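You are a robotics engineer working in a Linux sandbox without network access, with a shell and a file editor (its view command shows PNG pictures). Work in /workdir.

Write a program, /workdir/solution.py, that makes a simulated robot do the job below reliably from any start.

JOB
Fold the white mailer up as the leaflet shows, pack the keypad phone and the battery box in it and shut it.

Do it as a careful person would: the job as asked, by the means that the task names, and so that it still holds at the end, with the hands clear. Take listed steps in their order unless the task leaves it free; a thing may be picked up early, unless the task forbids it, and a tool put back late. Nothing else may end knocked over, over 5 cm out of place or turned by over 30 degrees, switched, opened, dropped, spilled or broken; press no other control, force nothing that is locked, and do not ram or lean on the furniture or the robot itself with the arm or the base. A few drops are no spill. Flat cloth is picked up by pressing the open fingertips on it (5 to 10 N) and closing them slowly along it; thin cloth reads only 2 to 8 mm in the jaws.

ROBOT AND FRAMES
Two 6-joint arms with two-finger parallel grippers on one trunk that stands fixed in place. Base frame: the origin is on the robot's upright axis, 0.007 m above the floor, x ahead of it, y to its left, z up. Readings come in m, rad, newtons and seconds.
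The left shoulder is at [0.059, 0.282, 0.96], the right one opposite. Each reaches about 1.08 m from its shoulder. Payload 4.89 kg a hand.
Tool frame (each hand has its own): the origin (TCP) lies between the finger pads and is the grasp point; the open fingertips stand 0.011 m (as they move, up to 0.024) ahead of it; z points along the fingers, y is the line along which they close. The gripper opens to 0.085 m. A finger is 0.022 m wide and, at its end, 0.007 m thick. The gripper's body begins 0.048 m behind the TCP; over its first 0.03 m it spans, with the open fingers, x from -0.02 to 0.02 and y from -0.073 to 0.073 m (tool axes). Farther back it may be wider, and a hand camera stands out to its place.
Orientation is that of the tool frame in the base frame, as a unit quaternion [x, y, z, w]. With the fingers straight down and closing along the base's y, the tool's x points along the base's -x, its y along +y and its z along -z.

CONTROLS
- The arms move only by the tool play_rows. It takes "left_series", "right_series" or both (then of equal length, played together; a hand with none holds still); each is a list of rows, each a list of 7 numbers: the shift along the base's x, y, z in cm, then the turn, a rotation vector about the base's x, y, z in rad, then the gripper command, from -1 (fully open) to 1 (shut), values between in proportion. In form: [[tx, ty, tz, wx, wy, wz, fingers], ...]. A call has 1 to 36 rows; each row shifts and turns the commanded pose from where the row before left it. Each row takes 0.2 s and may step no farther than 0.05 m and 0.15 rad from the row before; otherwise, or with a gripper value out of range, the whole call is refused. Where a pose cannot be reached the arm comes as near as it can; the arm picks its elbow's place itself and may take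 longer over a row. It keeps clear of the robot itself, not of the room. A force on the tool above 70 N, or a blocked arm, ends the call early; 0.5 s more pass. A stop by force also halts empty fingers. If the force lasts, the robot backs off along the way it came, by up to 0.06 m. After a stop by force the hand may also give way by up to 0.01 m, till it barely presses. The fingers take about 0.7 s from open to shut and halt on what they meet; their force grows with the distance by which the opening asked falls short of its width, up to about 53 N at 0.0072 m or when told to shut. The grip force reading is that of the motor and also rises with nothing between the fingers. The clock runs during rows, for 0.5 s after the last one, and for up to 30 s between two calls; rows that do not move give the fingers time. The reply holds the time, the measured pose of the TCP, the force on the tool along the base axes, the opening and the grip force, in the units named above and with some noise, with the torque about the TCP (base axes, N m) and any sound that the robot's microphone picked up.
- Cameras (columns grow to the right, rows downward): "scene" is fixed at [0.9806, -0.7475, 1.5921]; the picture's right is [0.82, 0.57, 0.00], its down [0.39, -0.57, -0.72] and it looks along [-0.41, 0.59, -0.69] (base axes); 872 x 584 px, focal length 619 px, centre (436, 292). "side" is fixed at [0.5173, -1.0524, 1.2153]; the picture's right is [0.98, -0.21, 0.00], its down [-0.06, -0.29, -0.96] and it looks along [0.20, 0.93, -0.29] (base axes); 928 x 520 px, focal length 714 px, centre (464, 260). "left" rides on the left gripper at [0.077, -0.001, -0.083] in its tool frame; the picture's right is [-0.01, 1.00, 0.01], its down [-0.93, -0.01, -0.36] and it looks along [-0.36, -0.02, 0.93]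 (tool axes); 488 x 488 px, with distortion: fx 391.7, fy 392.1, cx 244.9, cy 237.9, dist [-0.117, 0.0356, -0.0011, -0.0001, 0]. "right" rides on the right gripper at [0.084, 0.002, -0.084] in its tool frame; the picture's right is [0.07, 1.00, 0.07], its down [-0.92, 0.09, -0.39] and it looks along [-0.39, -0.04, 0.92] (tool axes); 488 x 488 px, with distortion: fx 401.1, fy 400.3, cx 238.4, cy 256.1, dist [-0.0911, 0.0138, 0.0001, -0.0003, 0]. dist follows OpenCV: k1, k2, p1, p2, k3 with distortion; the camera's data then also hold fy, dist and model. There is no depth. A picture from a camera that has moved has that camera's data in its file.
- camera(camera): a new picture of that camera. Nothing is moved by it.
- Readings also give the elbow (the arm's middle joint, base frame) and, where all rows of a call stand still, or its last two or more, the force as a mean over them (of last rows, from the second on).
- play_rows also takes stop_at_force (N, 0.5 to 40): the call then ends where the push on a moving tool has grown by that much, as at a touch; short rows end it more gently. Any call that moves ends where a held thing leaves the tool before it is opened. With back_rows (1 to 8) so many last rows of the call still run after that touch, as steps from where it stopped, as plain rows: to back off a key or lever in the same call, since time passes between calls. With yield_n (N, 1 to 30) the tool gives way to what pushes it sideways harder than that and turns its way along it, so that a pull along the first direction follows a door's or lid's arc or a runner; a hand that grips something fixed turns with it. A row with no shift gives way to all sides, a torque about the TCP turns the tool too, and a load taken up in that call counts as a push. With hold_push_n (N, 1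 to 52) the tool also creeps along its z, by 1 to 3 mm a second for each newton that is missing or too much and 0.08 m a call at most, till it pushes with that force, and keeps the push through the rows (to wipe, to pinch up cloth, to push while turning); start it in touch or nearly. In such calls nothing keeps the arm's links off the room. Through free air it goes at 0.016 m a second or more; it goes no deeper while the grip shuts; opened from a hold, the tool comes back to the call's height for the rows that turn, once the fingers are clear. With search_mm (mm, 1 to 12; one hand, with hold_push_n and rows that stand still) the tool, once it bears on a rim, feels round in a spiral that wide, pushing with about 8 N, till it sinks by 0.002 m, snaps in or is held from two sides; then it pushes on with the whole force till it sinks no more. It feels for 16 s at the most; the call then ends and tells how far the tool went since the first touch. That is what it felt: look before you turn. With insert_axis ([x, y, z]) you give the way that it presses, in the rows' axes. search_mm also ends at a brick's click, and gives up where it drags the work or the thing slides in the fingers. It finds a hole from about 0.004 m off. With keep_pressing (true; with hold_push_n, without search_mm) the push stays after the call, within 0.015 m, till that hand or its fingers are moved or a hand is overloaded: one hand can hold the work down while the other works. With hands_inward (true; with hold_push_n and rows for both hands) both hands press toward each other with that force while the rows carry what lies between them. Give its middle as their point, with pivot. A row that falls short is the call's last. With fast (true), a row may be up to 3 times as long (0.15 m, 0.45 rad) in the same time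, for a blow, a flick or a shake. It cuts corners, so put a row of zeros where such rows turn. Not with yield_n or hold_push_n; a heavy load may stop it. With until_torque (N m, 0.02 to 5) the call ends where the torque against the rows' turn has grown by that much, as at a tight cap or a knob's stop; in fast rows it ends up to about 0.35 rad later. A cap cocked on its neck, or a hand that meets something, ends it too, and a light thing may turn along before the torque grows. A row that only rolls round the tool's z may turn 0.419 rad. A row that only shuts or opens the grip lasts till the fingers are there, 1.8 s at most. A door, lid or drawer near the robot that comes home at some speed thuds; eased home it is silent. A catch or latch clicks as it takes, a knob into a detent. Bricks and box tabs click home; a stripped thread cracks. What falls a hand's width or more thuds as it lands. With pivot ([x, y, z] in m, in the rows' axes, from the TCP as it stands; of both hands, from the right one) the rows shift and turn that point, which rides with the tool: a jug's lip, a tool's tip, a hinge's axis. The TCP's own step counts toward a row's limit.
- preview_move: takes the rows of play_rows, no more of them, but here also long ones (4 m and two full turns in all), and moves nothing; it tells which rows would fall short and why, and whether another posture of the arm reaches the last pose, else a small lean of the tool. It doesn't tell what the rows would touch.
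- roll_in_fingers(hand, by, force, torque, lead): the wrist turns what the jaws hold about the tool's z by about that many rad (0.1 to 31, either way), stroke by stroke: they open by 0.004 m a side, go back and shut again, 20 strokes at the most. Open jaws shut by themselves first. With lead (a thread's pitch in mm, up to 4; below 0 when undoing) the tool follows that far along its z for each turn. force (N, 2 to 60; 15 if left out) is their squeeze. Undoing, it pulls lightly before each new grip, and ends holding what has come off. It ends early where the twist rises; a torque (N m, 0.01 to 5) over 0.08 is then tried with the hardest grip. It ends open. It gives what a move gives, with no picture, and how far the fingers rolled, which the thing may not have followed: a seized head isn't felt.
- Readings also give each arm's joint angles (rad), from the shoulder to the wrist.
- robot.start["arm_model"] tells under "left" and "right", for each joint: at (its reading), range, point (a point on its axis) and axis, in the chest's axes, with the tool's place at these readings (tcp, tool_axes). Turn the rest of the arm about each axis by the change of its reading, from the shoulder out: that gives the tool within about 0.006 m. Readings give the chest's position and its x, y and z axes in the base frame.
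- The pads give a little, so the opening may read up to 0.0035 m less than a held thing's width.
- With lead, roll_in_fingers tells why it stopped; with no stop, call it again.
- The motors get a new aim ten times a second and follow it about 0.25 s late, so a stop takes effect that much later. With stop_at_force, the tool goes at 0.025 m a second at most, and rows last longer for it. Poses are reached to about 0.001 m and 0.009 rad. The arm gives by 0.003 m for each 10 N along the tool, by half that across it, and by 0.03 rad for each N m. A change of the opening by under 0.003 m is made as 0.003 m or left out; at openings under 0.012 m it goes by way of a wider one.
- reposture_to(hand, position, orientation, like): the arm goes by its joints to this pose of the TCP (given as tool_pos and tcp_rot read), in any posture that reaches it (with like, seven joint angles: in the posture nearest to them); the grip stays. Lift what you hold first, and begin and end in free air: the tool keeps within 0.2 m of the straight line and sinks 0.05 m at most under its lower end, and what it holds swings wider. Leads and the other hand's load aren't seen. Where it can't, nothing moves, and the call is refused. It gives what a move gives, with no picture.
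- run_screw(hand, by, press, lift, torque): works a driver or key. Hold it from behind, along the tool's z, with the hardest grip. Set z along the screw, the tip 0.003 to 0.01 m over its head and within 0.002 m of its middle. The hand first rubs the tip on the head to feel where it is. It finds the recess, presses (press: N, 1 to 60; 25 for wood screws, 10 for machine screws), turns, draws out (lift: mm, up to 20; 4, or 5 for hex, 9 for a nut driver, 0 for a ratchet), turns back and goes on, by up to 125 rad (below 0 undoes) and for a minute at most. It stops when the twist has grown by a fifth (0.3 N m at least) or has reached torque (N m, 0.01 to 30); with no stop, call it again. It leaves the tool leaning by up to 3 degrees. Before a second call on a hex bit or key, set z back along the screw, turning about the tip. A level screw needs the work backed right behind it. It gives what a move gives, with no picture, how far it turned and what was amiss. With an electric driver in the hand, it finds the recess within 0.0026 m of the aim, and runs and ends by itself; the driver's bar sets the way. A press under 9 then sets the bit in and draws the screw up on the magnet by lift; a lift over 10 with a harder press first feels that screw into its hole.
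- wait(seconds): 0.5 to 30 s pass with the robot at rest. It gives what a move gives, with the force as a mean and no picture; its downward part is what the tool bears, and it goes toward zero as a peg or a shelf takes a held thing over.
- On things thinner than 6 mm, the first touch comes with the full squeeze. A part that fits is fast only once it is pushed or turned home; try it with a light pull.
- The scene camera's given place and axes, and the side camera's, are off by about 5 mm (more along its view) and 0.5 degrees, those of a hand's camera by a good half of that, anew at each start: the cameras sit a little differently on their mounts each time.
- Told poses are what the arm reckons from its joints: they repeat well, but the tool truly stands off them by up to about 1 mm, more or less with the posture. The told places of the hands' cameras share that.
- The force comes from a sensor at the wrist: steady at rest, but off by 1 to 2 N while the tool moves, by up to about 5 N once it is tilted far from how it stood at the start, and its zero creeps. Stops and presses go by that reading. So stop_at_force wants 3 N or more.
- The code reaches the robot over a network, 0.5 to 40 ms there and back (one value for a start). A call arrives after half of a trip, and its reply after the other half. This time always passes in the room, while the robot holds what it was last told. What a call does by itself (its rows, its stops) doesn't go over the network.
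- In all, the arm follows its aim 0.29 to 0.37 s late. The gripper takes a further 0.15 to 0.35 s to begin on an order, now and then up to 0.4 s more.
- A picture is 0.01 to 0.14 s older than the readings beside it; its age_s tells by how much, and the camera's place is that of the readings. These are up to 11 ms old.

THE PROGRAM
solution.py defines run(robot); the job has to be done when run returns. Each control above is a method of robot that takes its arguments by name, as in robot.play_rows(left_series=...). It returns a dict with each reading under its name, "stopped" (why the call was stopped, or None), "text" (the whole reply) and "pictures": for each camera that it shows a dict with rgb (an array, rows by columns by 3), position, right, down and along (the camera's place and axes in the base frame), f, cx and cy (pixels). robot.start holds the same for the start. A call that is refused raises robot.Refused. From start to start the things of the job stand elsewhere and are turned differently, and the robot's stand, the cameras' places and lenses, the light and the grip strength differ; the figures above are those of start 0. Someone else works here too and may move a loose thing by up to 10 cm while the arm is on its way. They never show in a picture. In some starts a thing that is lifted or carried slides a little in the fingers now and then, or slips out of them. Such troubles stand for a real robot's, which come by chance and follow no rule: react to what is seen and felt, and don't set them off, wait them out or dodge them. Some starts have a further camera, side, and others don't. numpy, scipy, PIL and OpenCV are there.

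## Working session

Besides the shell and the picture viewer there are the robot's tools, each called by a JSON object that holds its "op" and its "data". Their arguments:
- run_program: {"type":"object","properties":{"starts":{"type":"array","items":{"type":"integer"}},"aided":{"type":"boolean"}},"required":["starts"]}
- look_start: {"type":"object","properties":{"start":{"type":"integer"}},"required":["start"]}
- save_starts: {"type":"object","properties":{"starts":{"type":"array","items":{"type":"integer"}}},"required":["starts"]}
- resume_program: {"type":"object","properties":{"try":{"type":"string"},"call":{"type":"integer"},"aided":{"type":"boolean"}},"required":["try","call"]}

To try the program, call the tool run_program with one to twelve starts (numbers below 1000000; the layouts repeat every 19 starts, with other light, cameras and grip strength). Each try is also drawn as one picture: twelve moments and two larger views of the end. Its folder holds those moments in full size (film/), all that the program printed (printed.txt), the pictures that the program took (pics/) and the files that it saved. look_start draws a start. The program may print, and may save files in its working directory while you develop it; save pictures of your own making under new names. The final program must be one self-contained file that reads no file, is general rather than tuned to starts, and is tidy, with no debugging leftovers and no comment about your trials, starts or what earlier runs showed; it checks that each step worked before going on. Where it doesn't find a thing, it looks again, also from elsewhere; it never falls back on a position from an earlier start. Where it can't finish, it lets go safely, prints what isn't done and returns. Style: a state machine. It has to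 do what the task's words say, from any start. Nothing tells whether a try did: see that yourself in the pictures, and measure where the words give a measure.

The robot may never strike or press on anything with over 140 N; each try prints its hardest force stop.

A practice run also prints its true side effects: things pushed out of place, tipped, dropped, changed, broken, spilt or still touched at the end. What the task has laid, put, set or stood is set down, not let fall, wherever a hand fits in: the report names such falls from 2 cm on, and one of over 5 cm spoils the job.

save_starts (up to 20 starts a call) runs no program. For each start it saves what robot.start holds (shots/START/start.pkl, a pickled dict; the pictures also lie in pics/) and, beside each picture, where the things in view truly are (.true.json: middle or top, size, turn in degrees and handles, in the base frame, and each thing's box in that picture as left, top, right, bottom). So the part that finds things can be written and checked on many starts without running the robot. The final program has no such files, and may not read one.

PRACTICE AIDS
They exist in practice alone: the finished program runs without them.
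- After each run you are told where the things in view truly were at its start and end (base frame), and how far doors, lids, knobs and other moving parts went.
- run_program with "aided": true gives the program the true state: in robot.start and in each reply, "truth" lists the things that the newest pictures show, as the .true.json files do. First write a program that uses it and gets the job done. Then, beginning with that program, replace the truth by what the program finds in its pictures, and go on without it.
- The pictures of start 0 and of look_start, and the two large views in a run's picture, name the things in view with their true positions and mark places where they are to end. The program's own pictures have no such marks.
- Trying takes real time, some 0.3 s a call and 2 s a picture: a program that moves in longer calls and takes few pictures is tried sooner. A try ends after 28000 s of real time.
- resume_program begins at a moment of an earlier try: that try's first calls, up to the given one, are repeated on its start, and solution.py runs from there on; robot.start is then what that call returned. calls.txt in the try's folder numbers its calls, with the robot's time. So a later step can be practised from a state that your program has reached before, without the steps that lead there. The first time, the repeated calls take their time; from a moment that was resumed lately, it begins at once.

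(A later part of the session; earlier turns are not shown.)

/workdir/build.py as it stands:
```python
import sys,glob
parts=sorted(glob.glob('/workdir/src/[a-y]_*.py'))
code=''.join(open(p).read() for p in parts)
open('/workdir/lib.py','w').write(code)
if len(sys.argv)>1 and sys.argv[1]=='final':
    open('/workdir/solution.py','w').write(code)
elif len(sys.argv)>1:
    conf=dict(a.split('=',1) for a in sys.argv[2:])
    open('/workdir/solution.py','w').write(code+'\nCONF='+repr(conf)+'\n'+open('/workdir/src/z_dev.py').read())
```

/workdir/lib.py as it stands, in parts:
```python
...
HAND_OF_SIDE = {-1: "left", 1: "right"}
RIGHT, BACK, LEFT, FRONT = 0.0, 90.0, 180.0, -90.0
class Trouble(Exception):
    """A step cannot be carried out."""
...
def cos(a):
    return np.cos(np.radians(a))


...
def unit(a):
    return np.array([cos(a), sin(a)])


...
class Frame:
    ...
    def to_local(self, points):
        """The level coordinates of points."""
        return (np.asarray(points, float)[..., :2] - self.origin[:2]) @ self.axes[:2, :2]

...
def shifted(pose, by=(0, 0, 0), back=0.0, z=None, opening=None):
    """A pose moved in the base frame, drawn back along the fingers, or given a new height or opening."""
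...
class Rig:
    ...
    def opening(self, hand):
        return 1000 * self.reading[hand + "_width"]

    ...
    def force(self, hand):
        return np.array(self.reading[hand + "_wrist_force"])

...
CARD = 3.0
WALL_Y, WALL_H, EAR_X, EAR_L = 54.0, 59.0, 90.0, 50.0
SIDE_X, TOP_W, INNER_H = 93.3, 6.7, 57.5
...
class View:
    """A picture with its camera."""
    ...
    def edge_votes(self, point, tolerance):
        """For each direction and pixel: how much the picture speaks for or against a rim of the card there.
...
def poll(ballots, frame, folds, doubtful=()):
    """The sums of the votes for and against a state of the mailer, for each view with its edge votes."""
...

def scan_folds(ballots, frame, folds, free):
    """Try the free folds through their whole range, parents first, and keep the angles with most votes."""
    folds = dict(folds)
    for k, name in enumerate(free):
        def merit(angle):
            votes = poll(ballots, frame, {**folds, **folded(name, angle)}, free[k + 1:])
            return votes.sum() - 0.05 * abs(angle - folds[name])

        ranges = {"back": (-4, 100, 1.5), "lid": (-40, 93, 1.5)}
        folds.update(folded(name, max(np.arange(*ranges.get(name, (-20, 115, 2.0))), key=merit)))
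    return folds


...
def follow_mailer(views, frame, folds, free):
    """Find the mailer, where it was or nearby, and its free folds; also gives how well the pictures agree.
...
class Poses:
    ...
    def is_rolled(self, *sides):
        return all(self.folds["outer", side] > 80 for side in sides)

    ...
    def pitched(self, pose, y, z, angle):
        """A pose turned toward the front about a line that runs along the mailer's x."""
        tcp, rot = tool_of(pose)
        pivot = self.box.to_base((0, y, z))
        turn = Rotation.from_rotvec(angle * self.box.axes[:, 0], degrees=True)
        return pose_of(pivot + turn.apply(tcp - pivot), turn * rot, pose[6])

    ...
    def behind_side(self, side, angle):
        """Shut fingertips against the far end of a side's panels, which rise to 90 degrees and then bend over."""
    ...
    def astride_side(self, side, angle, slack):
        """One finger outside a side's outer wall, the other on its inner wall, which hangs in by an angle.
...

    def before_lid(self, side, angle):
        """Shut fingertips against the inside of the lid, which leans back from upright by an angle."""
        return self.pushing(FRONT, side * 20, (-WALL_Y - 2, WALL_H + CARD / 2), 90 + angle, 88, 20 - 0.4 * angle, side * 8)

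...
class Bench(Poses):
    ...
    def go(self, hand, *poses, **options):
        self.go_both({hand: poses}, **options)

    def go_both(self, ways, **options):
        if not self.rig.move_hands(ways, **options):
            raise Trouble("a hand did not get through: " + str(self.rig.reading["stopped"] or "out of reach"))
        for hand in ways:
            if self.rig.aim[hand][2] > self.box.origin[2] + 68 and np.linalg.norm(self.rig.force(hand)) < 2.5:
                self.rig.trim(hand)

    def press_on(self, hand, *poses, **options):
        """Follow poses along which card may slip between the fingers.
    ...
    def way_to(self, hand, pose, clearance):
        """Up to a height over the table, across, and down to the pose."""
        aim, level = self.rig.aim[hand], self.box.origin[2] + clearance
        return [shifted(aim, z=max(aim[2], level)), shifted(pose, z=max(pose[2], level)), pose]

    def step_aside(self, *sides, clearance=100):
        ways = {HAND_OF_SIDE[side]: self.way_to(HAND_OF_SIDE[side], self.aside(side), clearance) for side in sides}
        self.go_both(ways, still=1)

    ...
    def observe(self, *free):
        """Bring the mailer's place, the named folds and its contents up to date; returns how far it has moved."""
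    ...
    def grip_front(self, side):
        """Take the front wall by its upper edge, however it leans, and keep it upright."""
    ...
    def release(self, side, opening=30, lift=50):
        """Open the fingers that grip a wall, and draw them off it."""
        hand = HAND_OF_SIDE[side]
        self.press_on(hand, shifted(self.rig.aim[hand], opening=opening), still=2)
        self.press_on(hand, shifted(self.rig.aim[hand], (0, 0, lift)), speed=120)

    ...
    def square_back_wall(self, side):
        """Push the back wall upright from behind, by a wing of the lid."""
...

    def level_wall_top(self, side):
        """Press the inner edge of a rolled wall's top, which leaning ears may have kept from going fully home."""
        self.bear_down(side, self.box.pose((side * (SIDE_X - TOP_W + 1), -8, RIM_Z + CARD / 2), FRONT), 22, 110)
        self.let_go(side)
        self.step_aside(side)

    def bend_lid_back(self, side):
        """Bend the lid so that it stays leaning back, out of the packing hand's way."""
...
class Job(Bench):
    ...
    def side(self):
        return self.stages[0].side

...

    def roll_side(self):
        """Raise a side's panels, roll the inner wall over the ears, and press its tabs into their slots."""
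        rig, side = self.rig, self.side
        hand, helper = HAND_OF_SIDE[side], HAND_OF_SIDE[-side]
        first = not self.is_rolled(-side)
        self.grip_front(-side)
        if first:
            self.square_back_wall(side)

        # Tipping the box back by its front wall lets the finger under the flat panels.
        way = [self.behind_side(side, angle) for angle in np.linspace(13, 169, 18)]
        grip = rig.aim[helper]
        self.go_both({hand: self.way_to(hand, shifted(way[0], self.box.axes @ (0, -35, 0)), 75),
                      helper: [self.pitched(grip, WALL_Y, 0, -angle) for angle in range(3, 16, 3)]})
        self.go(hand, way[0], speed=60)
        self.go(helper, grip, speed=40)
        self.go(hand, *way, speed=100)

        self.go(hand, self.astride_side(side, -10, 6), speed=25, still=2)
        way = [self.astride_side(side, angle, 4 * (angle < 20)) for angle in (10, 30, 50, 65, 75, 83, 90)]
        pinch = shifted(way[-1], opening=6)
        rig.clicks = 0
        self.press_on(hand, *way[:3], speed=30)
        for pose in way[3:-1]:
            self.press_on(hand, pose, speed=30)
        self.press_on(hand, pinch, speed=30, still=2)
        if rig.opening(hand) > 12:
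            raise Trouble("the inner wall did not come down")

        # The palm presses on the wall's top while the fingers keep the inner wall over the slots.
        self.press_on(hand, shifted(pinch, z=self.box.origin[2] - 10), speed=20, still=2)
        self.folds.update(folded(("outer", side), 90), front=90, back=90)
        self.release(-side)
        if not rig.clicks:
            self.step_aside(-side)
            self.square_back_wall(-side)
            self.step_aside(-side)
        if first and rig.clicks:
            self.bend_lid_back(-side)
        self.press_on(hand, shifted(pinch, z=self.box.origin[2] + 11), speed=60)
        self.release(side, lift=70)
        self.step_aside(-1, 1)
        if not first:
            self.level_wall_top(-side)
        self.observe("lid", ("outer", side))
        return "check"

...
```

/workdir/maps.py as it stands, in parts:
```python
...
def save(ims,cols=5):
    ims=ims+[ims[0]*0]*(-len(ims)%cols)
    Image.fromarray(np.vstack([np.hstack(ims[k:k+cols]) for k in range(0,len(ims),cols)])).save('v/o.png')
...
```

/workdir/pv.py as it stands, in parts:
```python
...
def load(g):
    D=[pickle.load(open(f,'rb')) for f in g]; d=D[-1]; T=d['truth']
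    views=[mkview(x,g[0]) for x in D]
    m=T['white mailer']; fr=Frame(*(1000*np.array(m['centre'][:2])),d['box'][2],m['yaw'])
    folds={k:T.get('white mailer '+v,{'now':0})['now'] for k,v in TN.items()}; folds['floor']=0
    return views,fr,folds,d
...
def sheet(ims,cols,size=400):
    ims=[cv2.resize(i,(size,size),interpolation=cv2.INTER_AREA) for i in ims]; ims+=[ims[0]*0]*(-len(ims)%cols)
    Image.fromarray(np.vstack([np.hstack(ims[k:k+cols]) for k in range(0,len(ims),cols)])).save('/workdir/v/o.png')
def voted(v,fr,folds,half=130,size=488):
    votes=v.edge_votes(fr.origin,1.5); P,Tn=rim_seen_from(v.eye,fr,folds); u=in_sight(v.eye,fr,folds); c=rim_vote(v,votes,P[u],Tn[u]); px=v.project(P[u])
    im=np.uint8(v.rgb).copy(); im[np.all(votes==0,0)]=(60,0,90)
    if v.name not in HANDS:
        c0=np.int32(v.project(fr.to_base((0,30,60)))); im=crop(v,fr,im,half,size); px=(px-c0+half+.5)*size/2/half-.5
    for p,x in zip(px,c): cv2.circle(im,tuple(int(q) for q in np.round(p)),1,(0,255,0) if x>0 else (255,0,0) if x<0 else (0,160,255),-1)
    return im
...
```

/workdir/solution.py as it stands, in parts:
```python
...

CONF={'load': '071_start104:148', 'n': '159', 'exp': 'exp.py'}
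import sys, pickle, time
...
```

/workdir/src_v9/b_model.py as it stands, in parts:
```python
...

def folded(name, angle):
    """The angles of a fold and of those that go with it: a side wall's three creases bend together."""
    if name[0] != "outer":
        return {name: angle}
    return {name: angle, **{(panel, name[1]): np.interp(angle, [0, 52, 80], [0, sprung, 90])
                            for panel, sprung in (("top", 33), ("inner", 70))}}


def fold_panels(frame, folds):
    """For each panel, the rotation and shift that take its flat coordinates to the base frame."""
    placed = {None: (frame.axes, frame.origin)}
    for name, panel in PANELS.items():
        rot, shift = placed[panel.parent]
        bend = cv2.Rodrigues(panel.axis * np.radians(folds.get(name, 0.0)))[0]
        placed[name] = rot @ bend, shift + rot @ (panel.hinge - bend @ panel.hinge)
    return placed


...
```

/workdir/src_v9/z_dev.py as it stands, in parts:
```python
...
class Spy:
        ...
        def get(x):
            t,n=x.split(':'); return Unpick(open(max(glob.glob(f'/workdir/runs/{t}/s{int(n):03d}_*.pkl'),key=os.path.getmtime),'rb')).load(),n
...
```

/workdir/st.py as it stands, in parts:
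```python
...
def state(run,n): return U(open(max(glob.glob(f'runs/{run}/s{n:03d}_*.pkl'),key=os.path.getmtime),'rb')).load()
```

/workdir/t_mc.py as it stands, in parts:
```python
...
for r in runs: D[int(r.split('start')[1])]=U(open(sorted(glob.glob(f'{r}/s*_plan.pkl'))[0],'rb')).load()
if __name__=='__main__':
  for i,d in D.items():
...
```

```bash
cd /workdir; cat runs/073_start104/log.txt | cut -c1-700; python3 -c "
from PIL import Image
import glob
fs=sorted(glob.glob('runs/073_start104/pics/*side.png'))[-1:]+sorted(glob.glob('runs/073_start104/pics/*right.png'))[-1:]
Image.open(fs[1]).resize((800,800)).save('/tmp/a.png')
"; for r in runs/06[34]_start*; do awk '/^== roll_side/{c++; on=1} /^== check/{on=0} on' $r/log.txt | grep -A1 'roll_side.* w5[0-9]' | cut -c1-150 | grep -v '^--' | sed 's/^#[0-9]* t[0-9]* roll_side//; s/box([^)]*)//; s/ e([^)]*)//' | paste - - ; done | head -50
```

```text
begin 06:18:00
#159 t367 at L(-46,-57,29) e(0,0,0) F(-11,-2,0) w3 R(81,17,60) e(0,0,0) F(20,8,62) w46 box(-4,-2,2 1/0) F=90 B=80 L=1 lfe=94 rfe=127 lbe=92 rbe=99 ro=92 rt=72 ri=37 rw=1
['right_tool_pos: [0.6118, -0.0206, 0.8176]', 'right_tcp_rot: [0.039, 0.944, 0.064, 0.322]', 'right_wrist_force: [5.6, -20.8, 62.2]', 'right_torque: [-0.15, 0.01, 0.12]', 'right_width: 0.046', 'right_grasp_force: 41.7', 'right_joint angles: [0.504, 0.679, 0.0, 1.96, 3.278, 1.784, 0.517]', 'right_elbow: [0.2901, -0.2851, 1.2909]', "right joints allow a turn about the tool's z of: [2.443, -3.491]"]
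real 5 06:18:05
 R(73,11,73) F(0,0,1) w55 rbe=92 ro=85 rt=78 ri=11	 R(76,12,29) F(-1,1,3) w39  B=80 L=1 rbe=93 ro=90 rt=70 ri=71
 L(-73,11,73) F(2,-3,0) w56 lo=85 lt=78 li=10	 L(-76,11,31) F(2,-2,0) w39  lo=90 lt=99 li=39 stopped in row 9 (left hand): the held thing left the tool; 
 R(74,12,73) F(-2,0,1) w56  rbe=93 ro=86 rt=77 ri=10	 R(76,12,30) F(-2,1,2) w40  B=80 L=1 rbe=92 ro=89 rt=73 ri=69
 L(-73,12,72) F(0,0,3) w55 lo=85 lt=78 li=10	 L(-76,12,30) F(-1,0,6) w38  B=89 lfe=93 lo=90 lt=99 li=39
 R(73,11,72) F(1,1,-1) w56 rbe=94 ro=86 rt=78 ri=11	 R(75,11,29) F(0,2,0) w39  rbe=94 ro=90 rt=70 ri=71
 L(-73,12,73) F(1,-3,2) w56  lo=86 lt=79 li=10	 L(-76,12,31) F(0,-2,5) w39 lfe=92 lbe=91 lo=89 lt=98 li=41
 R(73,12,73) F(0,-1,-1) w55	 R(75,12,29) F(0,-2,-1) w39
 R(73,13,72) F(0,-2,0) w56	 R(76,13,29) F(1,-2,-1) w40  rbe=92
 R(73,12,72) F(1,-1,-1) w56	 R(76,12,29) F(1,-1,-1) w39
 R(73,11,73) F(0,-1,-1) w56	 R(75,11,30) F(1,-2,-1) w40  rbe=94
 R(73,12,72) F(1,-1,0) w56	 R(75,12,29) F(2,0,-1) w39  rbe=93
 R(73,13,73) F(0,-3,1) w56  rbe=94 ro=86 rt=77 ri=12	 R(75,12,29) F(-1,-2,2) w39  F=90 B=80 L=1 rbe=94 ro=90 rt=71 ri=71
 L(-74,12,72) F(1,1,1) w56 lo=85 lt=79 li=10	 L(-76,13,29) F(0,2,1) w39 lo=89 lt=98 li=41 stopped in row 9 (left hand): the held thing left the tool; the commanded pos
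 R(73,12,72) F(-1,0,4) w56 rbe=92 ro=86 rt=78 ri=11	 R(75,12,29) F(-1,-1,5) w39  L=1 rbe=94 ro=90 rt=75 ri=66
 L(-73,11,72) F(-1,-3,0) w56  lo=85 lt=80 li=10	 L(-76,12,30) F(-1,-2,3) w40  lo=90 lt=99 li=39 stopped in row 9 (left hand): the held thing left the tool;
 lF(-1,0,4) R(72,13,73) F(-2,-1,2) w56 rbe=93 ro=85 rt=79 ri=10	 R(75,12,29) F(-2,-1,3) w40 B=80 L=1 rbe=92 ro=89 rt=70 ri=72 stopped in row 9 (right hand): the held thing left the tool;
 L(-73,11,73) F(1,1,2) w56 lo=86 lt=79 li=10	 L(-76,12,30) F(-1,1,4) w38 B=88 lfe=92 lbe=91 lo=89 lt=98 li=42
 R(73,11,73) F(0,-1,-1) w56  rbe=92 ro=84 rt=77 ri=14	 R(76,11,30) F(-1,-1,0) w39 B=80 rbe=94 ro=90 rt=71 ri=71
 L(-73,12,73) F(2,0,2) w56 lo=86 lt=80 li=10	 L(-76,12,29) F(1,1,2) w38 lfe=91 lbe=91 lo=89 lt=98 li=43
 L(-73,12,73) F(2,-2,2) w55 lbe=92 lo=86 lt=78 li=11	 L(-75,11,29) F(3,0,3) w39  L=1 lbe=93 lo=90 lt=70 li=71
 R(72,12,72) F(-2,-1,3) w56 ro=86 rt=80 ri=10	 R(76,12,30) F(-1,-1,6) w39  ro=90 rt=98 ri=40
 R(73,11,73) F(-2,-1,1) w56 rfe=94 rbe=92 ro=86 rt=75 ri=15	 R(75,11,29) F(-4,-1,2) w39  B=77 ro=90 rt=59 ri=83
 L(-74,12,72) F(1,1,1) w56  lo=85 lt=80 li=10	 L(-76,12,29) F(0,2,3) w40  lfe=93 lo=89 lt=98 li=41 stopped in row 9 (left hand): the held thing left the 
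 L(-73,12,73) F(1,-1,1) w56  lbe=92 lo=87 lt=78 li=10	 L(-75,12,29) F(1,-1,2) w39 L=1 lbe=90 lo=89 lt=71 li=72
 R(74,12,72) F(0,0,0) w55 ro=84 rt=80 ri=10	 R(76,12,29) F(1,0,2) w37 rfe=92 rbe=91 ro=89 rt=98 ri=42
 lF(0,0,5) R(74,11,73) F(-2,-1,2) w56  rbe=92 ro=85 rt=78 ri=12	 R(75,11,29) F(-3,0,3) w38  B=80 rbe=94 ro=90 rt=70 ri=72
 L(-73,12,73) F(1,0,2) w56 lo=85 lt=80 li=10	 L(-75,12,29) F(0,-1,4) w40  lbe=91 lo=89 lt=98 li=41 stopped in row 9 (left hand): the held thing left th
 R(72,12,73) F(1,-1,0) w56 ro=86 rt=78 ri=10	 R(74,12,30) F(0,0,1) w39  B=79 L=1 ro=90 rt=69 ri=72
 L(-73,12,73) F(-1,-2,2) w56 lo=85 lt=80 li=10	 L(-76,12,29) F(-1,-1,3) w39 lfe=93 lbe=92 lo=89 lt=98 li=42
 R(73,12,72) F(-2,0,-1) w55 rbe=93 ro=86 rt=79 ri=10	 R(76,13,29) F(-2,1,0) w39 L=1 rbe=91 ro=89 rt=72 ri=71
 L(-73,13,73) F(2,0,4) w56  lo=85 lt=79 li=10	 L(-76,13,30) F(1,1,5) w39  lo=90 lt=99 li=40 stopped in row 9 (left hand): the held thing left the tool; 
 L(-72,11,72) F(-1,1,1) w56  lfe=94 lbe=94 lo=86 lt=74 li=16	 L(-75,11,30) F(-1,1,2) w39 B=75 lbe=93 lo=90 lt=55 li=86
 R(73,13,73) F(0,0,1) w56 ro=86 rt=78 ri=10	 R(76,13,29) F(0,1,3) w39 rfe=92 rbe=91 ro=89 rt=98 ri=42
 L(-73,11,73) F(1,-3,2) w55  lfe=94 lbe=93 lo=85 lt=76 li=15	 L(-75,12,31) F(0,-2,5) w39  B=77 lbe=95 lo=90 lt=59 rt=1 li=82
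 R(74,12,72) F(2,2,1) w56 ro=85 rt=80 ri=10	 R(76,12,29) F(2,2,2) w39 ro=89 rt=98 ri=42
 L(-73,11,73) F(1,-1,2) w56  lfe=94 lbe=95 lo=86 lt=74 li=14	 L(-75,11,30) F(0,-1,2) w37 B=75 lbe=94 lo=90 lt=54 li=89
 R(73,12,73) F(0,2,0) w55  ro=86 rt=78 ri=10	 R(75,12,29) F(1,1,4) w39 rfe=92 ro=89 rt=98 ri=41
 L(-73,12,73) F(2,0,1) w56 lfe=89 lbe=94 lo=85 lt=78 li=12	 L(-75,12,29) F(2,1,1) w39  B=80 L=1 lbe=91 lo=89 lt=71 li=71
 R(73,11,73) F(0,-2,0) w56  ro=85 rt=80 ri=10	 R(76,11,30) F(0,-1,1) w38  B=88 ro=90 rt=98 ri=41 stopped in row 9 (right hand): the held thing left the to
 R(72,12,73) F(0,0,3) w55  rbe=92 ro=86 rt=78 ri=11	 R(74,13,30) F(1,1,4) w37  B=80 rbe=94 ro=90 rt=71 ri=72
 L(-73,12,73) F(0,0,0) w56 lo=86 lt=79 li=10	 L(-75,12,29) F(-1,0,1) w40  lo=89 lt=98 li=40 stopped in row 9 (left hand): the held thing left the tool; 
 R(74,12,72) F(1,0,3) w56 rbe=93 ro=86 rt=78 ri=11	 R(76,12,29) F(0,2,4) w40 B=80 L=1 rbe=92 ro=89 rt=71 ri=71
 L(-73,12,72) F(1,0,1) w56 lo=86 lt=80 li=10	 L(-76,13,30) F(-2,0,5) w38  lo=90 lt=99 li=40
 R(73,12,72) F(0,0,2) w56  rbe=92 ro=86 rt=78 ri=11	 R(75,11,29) F(0,1,3) w39 L=1 rbe=90 ro=89 rt=73 ri=69
 L(-73,12,72) F(-1,0,3) w55  lo=85 lt=78 li=10	 L(-75,12,30) F(-2,1,2) w40 lbe=93 lo=90 lt=98 li=39 stopped in row 9 (left hand): the held thing left the tool; the comma
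 R(74,11,72) F(-1,0,0) w56  rbe=93 ro=86 rt=77 ri=12	 R(75,11,29) F(-1,1,0) w40 B=79 L=1 ro=90 rt=68 ri=74
 L(-73,12,72) F(1,0,3) w56 lo=87 lt=78 li=10	 L(-75,12,29) F(0,1,4) w40 lfe=92 lbe=91 lo=89 lt=98 li=41
 R(73,11,72) F(1,0,1) w56 rbe=93 ro=85 rt=79 ri=12	 R(75,12,29) F(1,0,2) w38  L=1 ro=90 rt=70 ri=72
 L(-73,12,72) F(0,-1,1) w56  lo=86 lt=79 li=10	 L(-75,12,29) F(-2,0,2) w39  lbe=92 lo=89 lt=98 li=40
 R(73,12,73) F(-1,-1,1) w56  rbe=92 ro=86 rt=78 ri=10	 R(75,12,30) F(-1,0,2) w38 B=80 L=1 rbe=94 ro=90 rt=72 ri=71
```

View /tmp/a.png

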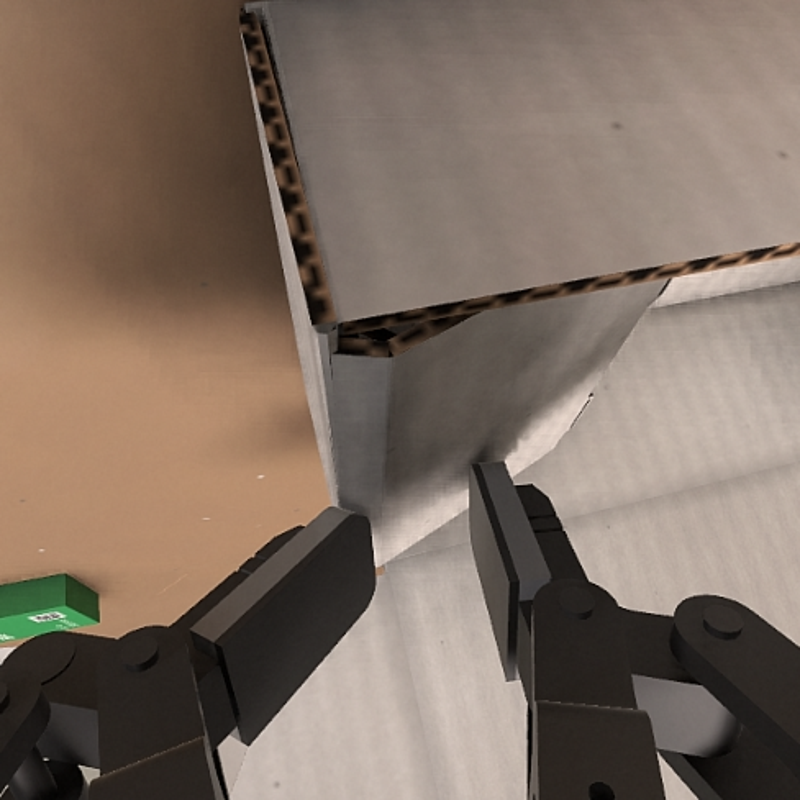

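```bash
cd /workdir
for r in runs/06[349]_start*; do echo -n "$(basename $r): "; python3 - $r/log.txt <<'E'
import sys,re
out=[];on=False
for l in open(sys.argv[1]):
    if l.startswith('== '):
        st=l.split()[1]
        if st=='roll_side': out.append('|')
    elif 'click' in l: out.append(f"{st[:4]}/{l.split()[2]}x{l.count('click')}"+str(re.findall(r'[lr]t=\d+',l)))
print(*out)
E
done
```

```text
063_start1: | roll/releasex2['rt=85'] | roll/roll_sidex2['lt=91']
063_start10: | roll/releasex2['rt=87'] | roll/roll_sidex2['lt=94']
063_start11: | roll/releasex2['rt=87'] | roll/roll_sidex2['lt=95']
063_start12: | | | | |
063_start13: | roll/releasex2['rt=87'] | roll/roll_sidex2['lt=89']
063_start15: | roll/roll_sidex2['rt=80'] | roll/roll_sidex2['lt=92']
063_start17: | roll/releasex2['rt=81'] | roll/roll_sidex2['lt=87']
063_start18: | roll/step_asidex2['rt=85'] | roll/roll_sidex2['lt=92']
063_start3: | roll/releasex2['lt=81'] | roll/roll_sidex2['rt=94']
063_start4: | roll/step_asidex2['rt=80'] | roll/roll_sidex2['lt=92']
063_start6: | roll/releasex2['lt=84'] | roll/roll_sidex2['rt=92']
063_start9: | roll/releasex2['rt=84'] | roll/roll_sidex2['lt=92']
064_start19: | roll/releasex2['rt=85'] | roll/roll_sidex2['lt=80']
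064_start20: | roll/releasex2['rt=89'] | roll/roll_sidex2['lt=86']
064_start22: | roll/step_asidex2['lt=80'] | roll/roll_sidex2['rt=94']
064_start24: | roll/square_back_wallx2['lt=83'] | roll/roll_sidex2['rt=95']
064_start25: | roll/square_back_wallx2['lt=86'] | roll/roll_sidex2['rt=93']
064_start26: | roll/releasex2['lt=87'] | roll/roll_sidex2['rt=81']
064_start27: | roll/releasex2['rt=82'] | roll/roll_sidex2['lt=87']
064_start29: | roll/releasex2['rt=82'] | roll/roll_sidex2['lt=94']
064_start31: | roll/releasex2['rt=87'] | roll/roll_sidex2['lt=81']
064_start32: | roll/releasex2['rt=80'] | roll/roll_sidex2['lt=94']
064_start35: | roll/releasex2['rt=80'] | roll/roll_sidex2['lt=81']
064_start36: | roll/releasex2['rt=84'] | roll/roll_sidex2['lt=95']
069_start22: 
```

```bash
cd /workdir && cat st.py pv.py t_obs.py | head -90; cat runs/070_start104/pics/203_right.json
```

```text
from lib import *
import lib,glob,pickle,os,sys
np.set_printoptions(suppress=True,precision=2,linewidth=200)
class U(pickle.Unpickler):
    def persistent_load(s,n): return getattr(lib,n)
def state(run,n): return U(open(max(glob.glob(f'runs/{run}/s{n:03d}_*.pkl'),key=os.path.getmtime),'rb')).load()
"""helpers for saved looks"""
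from lib import *
import pickle,glob,sys
from PIL import Image
np.set_printoptions(suppress=True,precision=1,linewidth=200)
TN={'front':'front wall','back':'back wall','lid':'lid','flap':'tuck flap'}
for s,n in((-1,'left'),(1,'right')):
    for k,v in(('front ear','front ear'),('back ear','back ear'),('outer','outer wall'),('top','wall top'),('inner','inner wall'),('wing','lid wing')): TN[k,s]=n+' '+v
def groups(run):
    out=[];last=-9
    for f in sorted(glob.glob(f'/workdir/runs/{run}/v[0-9]*.pk')):
        n=int(f.split('/v')[-1][:3])
        if n!=last+1: out.append([])
        out[-1].append(f); last=n
    return out
def load(g):
    D=[pickle.load(open(f,'rb')) for f in g]; d=D[-1]; T=d['truth']
    views=[mkview(x,g[0]) for x in D]
    m=T['white mailer']; fr=Frame(*(1000*np.array(m['centre'][:2])),d['box'][2],m['yaw'])
    folds={k:T.get('white mailer '+v,{'now':0})['now'] for k,v in TN.items()}; folds['floor']=0
    return views,fr,folds,d
def overlay(v,fr,folds,col=(255,0,0),im=None):
    im=np.uint8(v.rgb).copy() if im is None else im; P=rim_seen_from(v.eye,fr,folds)[0]; px=v.project(P)
    for p in np.int32(np.round(px[v.shows(px)&in_sight(v.eye,fr,folds)])): im[p[1],p[0]]=col
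    return im
def crop(v,fr,im,half=110,size=488):
    c=np.int32(v.project(fr.to_base((0,30,60)))); im=np.pad(im,((300,300),(300,300),(0,0)))
    return cv2.resize(im[c[1]+300-half:c[1]+300+half,c[0]+300-half:c[0]+300+half],(size,size))
def sheet(ims,cols,size=400):
    ims=[cv2.resize(i,(size,size),interpolation=cv2.INTER_AREA) for i in ims]; ims+=[ims[0]*0]*(-len(ims)%cols)
    Image.fromarray(np.vstack([np.hstack(ims[k:k+cols]) for k in range(0,len(ims),cols)])).save('/workdir/v/o.png')
def voted(v,fr,folds,half=130,size=488):
    votes=v.edge_votes(fr.origin,1.5); P,Tn=rim_seen_from(v.eye,fr,folds); u=in_sight(v.eye,fr,folds); c=rim_vote(v,votes,P[u],Tn[u]); px=v.project(P[u])
    im=np.uint8(v.rgb).copy(); im[np.all(votes==0,0)]=(60,0,90)
    if v.name not in HANDS:
        c0=np.int32(v.project(fr.to_base((0,30,60)))); im=crop(v,fr,im,half,size); px=(px-c0+half+.5)*size/2/half-.5
    for p,x in zip(px,c): cv2.circle(im,tuple(int(q) for q in np.round(p)),1,(0,255,0) if x>0 else (255,0,0) if x<0 else (0,160,255),-1)
    return im
def group_at(run,n): return [g for g in groups(run) if any(f'/v{int(n):03d}' in f for f in g)][0]

_C={}
def mkview(x,path=None):
    c=Camera(); c.mount=x['mount']; v=View(c,x['picture']); v.name=x['camera']
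    if 'colours' in x: c.top,c.card=x['colours']
    elif path:
        st=path.split('/')[-2].split('_')[1]
        if (st,v.name) not in _C:
            for f in sorted(glob.glob(f'/workdir/runs/*_{st}/v0[01]*_{v.name}.pk')):
                y=pickle.load(open(f,'rb'))
                if y['state']=='survey' and 'white mailer' in y['truth']:
                    m=y['truth']['white mailer']; w=mkview(y); w.learn_colours(Frame(*(1000*np.array(m['centre'][:2])),1000*m['foot_top_z'][0],m['yaw'])); _C[st,v.name]=w.camera.top,w.camera.card; break
        c.top,c.card=_C[st,v.name]
    return v
from pv import *
import time,lib
EARS=[(w+' ear',s) for w in('front','back') for s in(-1,1)]
FREE={'lift_front':['front'],'raise_back':['front','back'],'fold_front':['front'],'fold_back':['front','back'],'fold_ears':['front','back']+EARS,'roll_side':['lid',('outer',-1),('outer',1)],'pack':['lid'],'fold_wing':['lid',('wing',-1),('wing',1)],'fold_flap':['lid','flap'],'tuck_flap':['lid','flap'],'press_lid':['lid']}
def nm(k): return k if isinstance(k,str) else k[0][:7]+'-+'[k[1]>0]
def bad(p,f,tf,folds,free,lim=5):
    e=np.hypot(*tf.to_local(p.origin)); y=wrap(p.yaw-tf.yaw)
    return (f'pos{e:.1f}/{y:.1f} ' if e>2.5 or abs(y)>1 else '')+' '.join(f"{nm(k)}:{f[k]:.0f}/{folds[k]:.0f}" for k in free if abs(f[k]-folds[k])>lim)
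def hoped(f):
    if f['front']<10: return {'front':30}
    if f['back']<10: return {'back':26}
    if f['front']<50: return {'front':84}
    if f['back']<50: return {'back':83}
    if any(f[k]<50 for k in EARS): return {k:93 for k in EARS}
    for s in(-1,1):
        if f['outer',s]<50: return {('outer',s):90,('top',s):90,('inner',s):90}
    if min(f['wing',s] for s in(-1,1))<50: return {('wing',s):93 for s in(-1,1)}
    if f['flap']<30: return {'flap':54}
    return {'lid':88,'flap':90} if f['lid']<50 else {'lid':-18,'flap':54}
rng=np.random.default_rng(0)
for run in sys.argv[1:]:
  for g in groups(run):
    try: views,tf,folds,d=load(g)
    except KeyError: continue
    if not any(x in d['state'] for x in __import__('os').environ.get('ST','').split(',')) or views[-1].name in HANDS or d['state'] not in [*FREE,'recover']: continue
    free=FREE.get(d['state']) or (['floor','front','back'] if folds['back']<45 else ['lid'])
    if int(g[0][-14:].split('/v')[1][:3])%2: views=[v for v in views if v.name!='side']
    fr=Frame(*d['box']); t=time.time(); p,f,s1=follow_mailer(views,fr,d['folds'],free); t=time.time()-t
    out=f"{run[-2:]} {g[0].split('/v')[-1][:3]} {d['state']} {''.join(v.name[0] for v in views)} {s1:.2f} {t:.0f}s {bad(p,f,tf,folds,free)} tilt{d['truth']['white mailer']['tilt']}".replace(' tilt0','')
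    h=hoped(folds); fr2=[k for k in h if k[0] not in('top','inner')]; p,f2,s2=follow_mailer(views,fr,{**f,**h},fr2); out+=f" |hope {s2:.2f} {bad(p,f2,tf,folds,fr2,8)}"
    m=Frame(*(fr.origin+np.r_[rng.uniform(-70,70,2)*rng.choice([.2,1]),0]),fr.yaw+rng.uniform(-20,20)); p,f,s3=follow_mailer(views,m,d['folds'],free)
{"position": [0.4341, -0.154, 1.0245], "right": [0.0833, 0.804, 0.5888], "down": [0.81, -0.3988, 0.4299], "along": [0.5805, 0.441, -0.6845], "f": 382.8, "cx": 239.8, "cy": 239.0, "fy": 384.7, "dist": [-0.0669, 0.0207, -0.0016, 0.0007, 0], "model": "radial", "age_s": 0.099}
```

```bash
cd /workdir && cat > /tmp/e.py <<'E'
import sys; sys.path.insert(0,'/workdir'); from ed import *
s=open('/workdir/src/b_model.py').read()
a=s.index('def folded(name'); b=s.index('def fold_panels')
s=s[:a]+'''def side_folds(side, outer, curl):
    """The angles of a side's three creases; the upper two share the curl."""
    top = np.interp(curl, [0, 35, 104, 180], [0, 25, 36, 90])
    return {("outer", side): outer, ("top", side): top, ("inner", side): curl - top}


def postures(name):
    """The angles at which a fold may be found. A side is either rolled home or stands off as it has sprung back."""
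    if name[0] == "outer":
        sprung = itertools.product(range(0, 72, 3), (0, 35, 70, 96, 104, 112))
        return [side_folds(name[1], *angles) for angles in (*sprung, (90, 180))]
    ranges = {"back": (-4, 100, 1.5), "lid": (-40, 93, 1.5)}
    return [{name: angle} for angle in np.arange(*ranges.get(name, (-20, 115, 2.0)))]


'''+s[b:]
open('/workdir/src/b_model.py','w').write(s)
put('c','''
def scan_folds(ballots, frame, folds, free):
    """Try the free folds through their whole range, parents first, and keep the angles with most votes."""
    folds = dict(folds)
    for k, name in enumerate(free):
        def merit(posture):
            votes = poll(ballots, frame, {**folds, **posture}, free[k + 1:])
            return votes.sum() - 0.05 * abs(posture[name] - folds[name])

        folds.update(max(postures(name), key=merit))
    return folds
''')
sub('h','folded(("outer", side), 90)','side_folds(side, 90, 180)')
E
python3 /tmp/e.py; python3 build.py; cat > t_side.py <<'E'
from st import *
from pv import voted,sheet
import json,time
from PIL import Image
def views_of(run,n,cams):
    out=[]
    for k in range(n,n+4):
        for f in glob.glob(f'runs/{run}/pics/{k:03d}_*.png'):
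            p=json.load(open(f[:-3]+'json')); p['rgb']=np.array(Image.open(f).convert('RGB')); c=f.split('_')[-1][:-4]
            v=View(cams[c],p); v.name=c; out.append(v)
    return out
if __name__=='__main__':
  d=state('071_start104',148); ims=[]
  for n,side in((175,1),(202,1),(236,1),(266,-1),(266,1)):
    for drop in(0,1):
        views=views_of('070_start104',n,d['rig'].cameras)[:4-drop]; folds={**d['folds'],**side_folds(side,90,180),'front':90,'back':90}
        if n==266: folds.update(side_folds(-1,90,180)); folds.update(side_folds(1,16,104),lid=-19)
        t=time.time(); fr,f,s=follow_mailer(views,d['box'],folds,['lid',('outer',side)]+['front','back']*int(sys.argv[1])); t=time.time()-t
        B={v:v.edge_votes(fr.origin,1.5) for v in views}; m=[poll(B,fr,{**f,**p}).sum() for p in postures(('outer',side))]
        print(n,side,f'{s:.2f} {t:.0f}s',[round(f[k,side]) for k in('outer','top','inner')],round(f['front']),round(f['back']),'rolled',round(m[-1]),'best sprung',round(max(m[:-1])),d['box'].to_local(fr.origin))
        if not drop and n<266: ims+=[voted(v,fr,f) for v in views[:3]]
  sheet(ims,3,400)
E
python3 t_side.py 0;python3 t_side.py 1
```

```text
175 1 0.78 9s [0, 0, 0] 90 90 rolled 226 best sprung 385 [ 0.7 -1. ]
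175 1 0.79 6s [0, 0, 0] 90 90 rolled 221 best sprung 358 [ 0.7 -0.5]
202 1 0.88 4s [52, 36, 68] 90 90 rolled 306 best sprung 494 [-0.6 -1.4]
202 1 0.88 2s [52, 36, 68] 90 90 rolled 303 best sprung 468 [-0.6 -1.3]
236 1 0.89 9s [16, 36, 68] 90 90 rolled 400 best sprung 571 [12.8 -3.3]
236 1 0.88 6s [15, 36, 68] 90 90 rolled 360 best sprung 507 [12.6 -3.1]
266 -1 0.91 4s [88, 90, 90] 90 90 rolled 650 best sprung 417 [13.  -3.2]
266 -1 0.93 3s [88, 90, 90] 90 90 rolled 603 best sprung 378 [12.8 -3.1]
266 1 0.92 3s [15, 36, 68] 90 90 rolled 495 best sprung 651 [13.  -3.3]
266 1 0.95 3s [15, 36, 68] 90 90 rolled 478 best sprung 609 [13.  -3.2]
175 1 0.94 5s [0, 0, 0] 79 78 rolled 537 best sprung 715 [ 0.8 -1.1]
175 1 0.96 3s [0, 0, 0] 79 77 rolled 470 best sprung 622 [ 0.7 -1.1]
202 1 0.95 5s [52, 36, 68] 85 80 rolled 488 best sprung 673 [-0.6 -1.5]
202 1 0.96 3s [52, 36, 68] 85 80 rolled 456 best sprung 620 [-0.6 -1.5]
236 1 0.94 5s [16, 36, 68] 85 84 rolled 545 best sprung 719 [13.  -3.9]
236 1 0.96 3s [15, 36, 68] 84 84 rolled 510 best sprung 660 [12.9 -3.2]
266 -1 0.92 5s [90, 90, 90] 91 88 rolled 660 best sprung 435 [13.7 -4.1]
266 -1 0.95 3s [90, 90, 90] 91 88 rolled 608 best sprung 393 [13.6 -3.9]
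266 1 0.92 5s [15, 36, 68] 91 88 rolled 501 best sprung 661 [13.2 -4. ]
266 1 0.95 3s [15, 36, 68] 91 88 rolled 476 best sprung 612 [13.2 -3.9]
```

```bash
cd /workdir
cat > /tmp/e.py <<'E'
import sys; sys.path.insert(0,'/workdir'); from ed import *
sub('f','''    def before_lid(self''','''    def astride_sprung_side(self, side, angle):
        """Wide open fingers round a side that has sprung back to an angle, the outer one under its top corner."""
        lean = np.interp(angle, [50, 90], [48, 25])
        outer = (SIDE_X, CARD / 2) + WALL_H * unit(angle) + CARD * unit(-lean) - 18 * unit(90 - lean)
        x, z = outer + max(8 - outer[1], 0) / cos(lean) * unit(90 - lean) - 41 * unit(-lean)
        return self.box.pose((side * x, 4, z), FRONT, (side * lean, np.interp(angle, [50, 90], [-8, -25])), 82)

    def before_lid(self''')
sub('g','''    def level_wall_top(self''','''    def raise_flat_side(self, side):
        """Stand a side's outer wall up and bend the inner wall over; the fingers end astride them."""
        rig, hand, helper = self.rig, HAND_OF_SIDE[side], HAND_OF_SIDE[-side]
        way = [self.behind_side(side, angle) for angle in np.linspace(13, 169, 18)]

        # Tipping the box back by its front wall lets the finger under the flat panels.
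        grip = rig.aim[helper]
        self.go_both({hand: self.way_to(hand, shifted(way[0], self.box.axes @ (0, -35, 0)), 75),
                      helper: [self.pitched(grip, WALL_Y, 0, -angle) for angle in range(3, 16, 3)]})
        self.go(hand, way[0], speed=60)
        self.go(helper, grip, speed=40)
        self.go(hand, *way, speed=100)
        self.go(hand, self.astride_side(side, -10, 14), speed=25, still=2)
        self.press_on(hand, self.astride_side(side, 10, 13), speed=30)
        if rig.force(hand)[2] > 15:
            raise Trouble("a finger has caught on the wall's top")

    def raise_sprung_side(self, side):
        """Stand up a side whose creases are bent already; the fingers end astride it."""
        hand = HAND_OF_SIDE[side]
        way = [self.astride_sprung_side(side, angle) for angle in np.linspace(self.folds["outer", side], 88, 8)]
        self.go(hand, *self.way_to(hand, shifted(way[0], self.box.axes @ (side * 16, 0, 0), back=35), 150), still=1)
        self.press_on(hand, shifted(way[0], self.box.axes @ (side * 12, 0, 0)), *way, speed=40)

    def level_wall_top(self''')
put('h','''
    def roll_side(self):
        """Raise a side's panels, roll the inner wall over the ears, and press its tabs into their slots."""
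        rig, side, hand = self.rig, self.side, HAND_OF_SIDE[self.side]
        first = not self.is_rolled(-side)
        self.grip_front(-side)
        if first:
            self.square_back_wall(side)
        if self.folds["inner", side] > 25:
            self.raise_sprung_side(side)
        else:
            self.raise_flat_side(side)

        rig.clicks = 0
        way = [self.astride_side(side, angle, 0) for angle in (30, 50, 65, 75, 83, 90)]
        pinch = shifted(way[-1], opening=6)
        self.press_on(hand, *way[:2], speed=30)
        for pose in way[2:-1]:
            self.press_on(hand, pose, speed=30)
        self.press_on(hand, pinch, speed=30, still=2)
        if not 2.4 * CARD < rig.opening(hand) < 4.3 * CARD:
            raise Trouble("the fingers have not shut on the wall's three layers")

        # The palm presses on the wall's top while the fingers keep the inner wall over the slots.
        self.press_on(hand, shifted(pinch, z=self.box.origin[2] - 10), speed=20, still=2)
        self.folds.update(side_folds(side, 90, 180), front=90, back=90)
        self.release(-side)
        if not rig.clicks:
            self.step_aside(-side)
            self.square_back_wall(-side)
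            self.step_aside(-side)
        if rig.clicks and self.folds["lid"] > -10:
            self.bend_lid_back(-side)
        self.press_on(hand, shifted(pinch, z=self.box.origin[2] + 11), speed=60)
        self.release(side, lift=70)
        self.step_aside(-1, 1)
        if not rig.clicks:
            raise Trouble("the tabs did not click home")
        if not first:
            self.level_wall_top(-side)
        self.observe("lid", ("outer", side))
        return "check"
''')
E
python3 /tmp/e.py; python3 build.py dev load=071_start104:148 n=173 state=recover until=pack
```

```text
(no output)
```

{"op": "resume_program", "data": {"try": "070_start104", "call": 173, "aided": true}}

```text
start 104: the program ran to its end; ended at 510 s after 63 calls; force stops 0; side effects: none; picture: runs/074_start104/film.png
truly, at the start (base frame, m): white mailer middle [0.593, 0.061, 0.743], turned -72.0 degrees; keypad phone middle [0.413, 0.19, 0.749], turned -54.0 degrees; white mailer inside top [0.597, 0.062, 0.744], turned -72.0 degrees; battery box middle [0.822, -0.224, 0.749], turned 171.0 degrees; white mailer left inner wall middle [0.536, 0.24, 0.743], turned to 0.0 degrees (shut 90.0, open 0.0); white mailer left wall top middle [0.546, 0.209, 0.743], turned to 0.0 degrees (shut 90.0, open 0.0); white mailer right inner wall middle [0.651, -0.118, 0.743], turned to 0.0 degrees (shut 90.0, open 0.0); white mailer left outer wall middle [0.556, 0.178, 0.743], turned to -0.0 degrees (shut 90.0, open 0.0); white mailer left back ear middle [0.637, 0.194, 0.743], turned to 0.0 degrees (shut 90.0, open 0.0); white mailer right wall top middle [0.641, -0.088, 0.743], turned to 0.0 degrees (shut 90.0, open 0.0); white mailer right front ear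 middle [0.55, -0.073, 0.743], turned to -0.0 degrees (shut 90.0, open 0.0); white mailer left front ear middle [0.48, 0.144, 0.743], turned to -0.0 degrees (shut 90.0, open 0.0); white mailer right outer wall middle [0.631, -0.056, 0.743], turned to -0.0 degrees (shut 90.0, open 0.0); white mailer left lid wing middle [0.72, 0.21, 0.743], turned to 0.0 degrees (shut 90.0, open 0.0); white mailer right back ear middle [0.706, -0.022, 0.743], turned to 0.0 degrees (shut 90.0, open 0.0); white mailer back wall middle [0.673, 0.086, 0.743], turned to -0.0 degrees (shut 90.0, open 0.0)
truly, at the end (base frame, m): white mailer middle [0.61, 0.064, 0.743], turned -95.0 degrees; keypad phone middle [0.413, 0.19, 0.749], turned -54.0 degrees; white mailer inside top [0.614, 0.064, 0.744], turned -95.0 degrees; battery box middle [0.822, -0.224, 0.749], turned 171.0 degrees; white mailer right lid wing middle [0.672, -0.045, 0.852], turned to 1.4 degrees (shut 90.0, open 0.0); white mailer left lid wing middle [0.691, 0.161, 0.852], turned to 0.2 degrees (shut 90.0, open 0.0); white mailer right wall top middle [0.602, -0.026, 0.801], turned to 92.8 degrees (shut 90.0, open 0.0); white mailer left wall top middle [0.618, 0.154, 0.801], turned to 93.0 degrees (shut 90.0, open 0.0); white mailer tuck flap middle [0.707, 0.056, 0.925], turned to 1.1 degrees (shut 90.0, open 0.0); white mailer right outer wall middle [0.602, -0.029, 0.772], turned to 89.5 degrees (shut 90.0, open 0.0); white mailer left outer wall middle [0.619, 0.157, 0.772], turned to 89.5 degrees (shut 90.0, open 0.0); white mailer right inner wall middle [0.602, -0.022, 0.772], turned to 86.5 degrees (shut 90.0, open 0.0); white mailer left inner wall middle [0.618, 0.15, 0.772], turned to 86.3 degrees (shut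 90.0, open 0.0); white mailer right back ear middle [0.633, -0.028, 0.771], turned to 89.5 degrees (shut 90.0, open 0.0); white mailer left back ear middle [0.649, 0.151, 0.771], turned to 89.5 degrees (shut 90.0, open 0.0); white mailer lid middle [0.682, 0.058, 0.851], turned to -18.3 degrees (shut 90.0, open 0.0)
truly, parts that move: white mailer left inner wall turns from 90 (shut) to 0 (open) degrees: 0 at the start, 0 to 107.3 on the way, 86.3 at the end; white mailer left wall top turns from 90 (shut) to 0 (open) degrees: 0 at the start, 0 to 98.3 on the way, 93 at the end; white mailer right inner wall turns from 90 (shut) to 0 (open) degrees: 0 at the start, 0 to 119 on the way, 86.5 at the end; white mailer left outer wall turns from 90 (shut) to 0 (open) degrees: -0 at the start, -0 to 90.5 on the way, 89.5 at the end; white mailer left back ear turns from 90 (shut) to 0 (open) degrees: 0 at the start, 0 to 92.1 on the way, 89.5 at the end; white mailer right wall top turns from 90 (shut) to 0 (open) degrees: 0 at the start, 0 to 94 on the way, 92.8 at the end; white mailer right front ear turns from 90 (shut) to 0 (open) degrees: -0 at the start, -0 to 94.8 on the way, 89.5 at the end; white mailer left front ear turns from 90 (shut) to 0 (open) degrees: -0 at the start, -0 to 94.3 on the way, 89.5 at the end
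```

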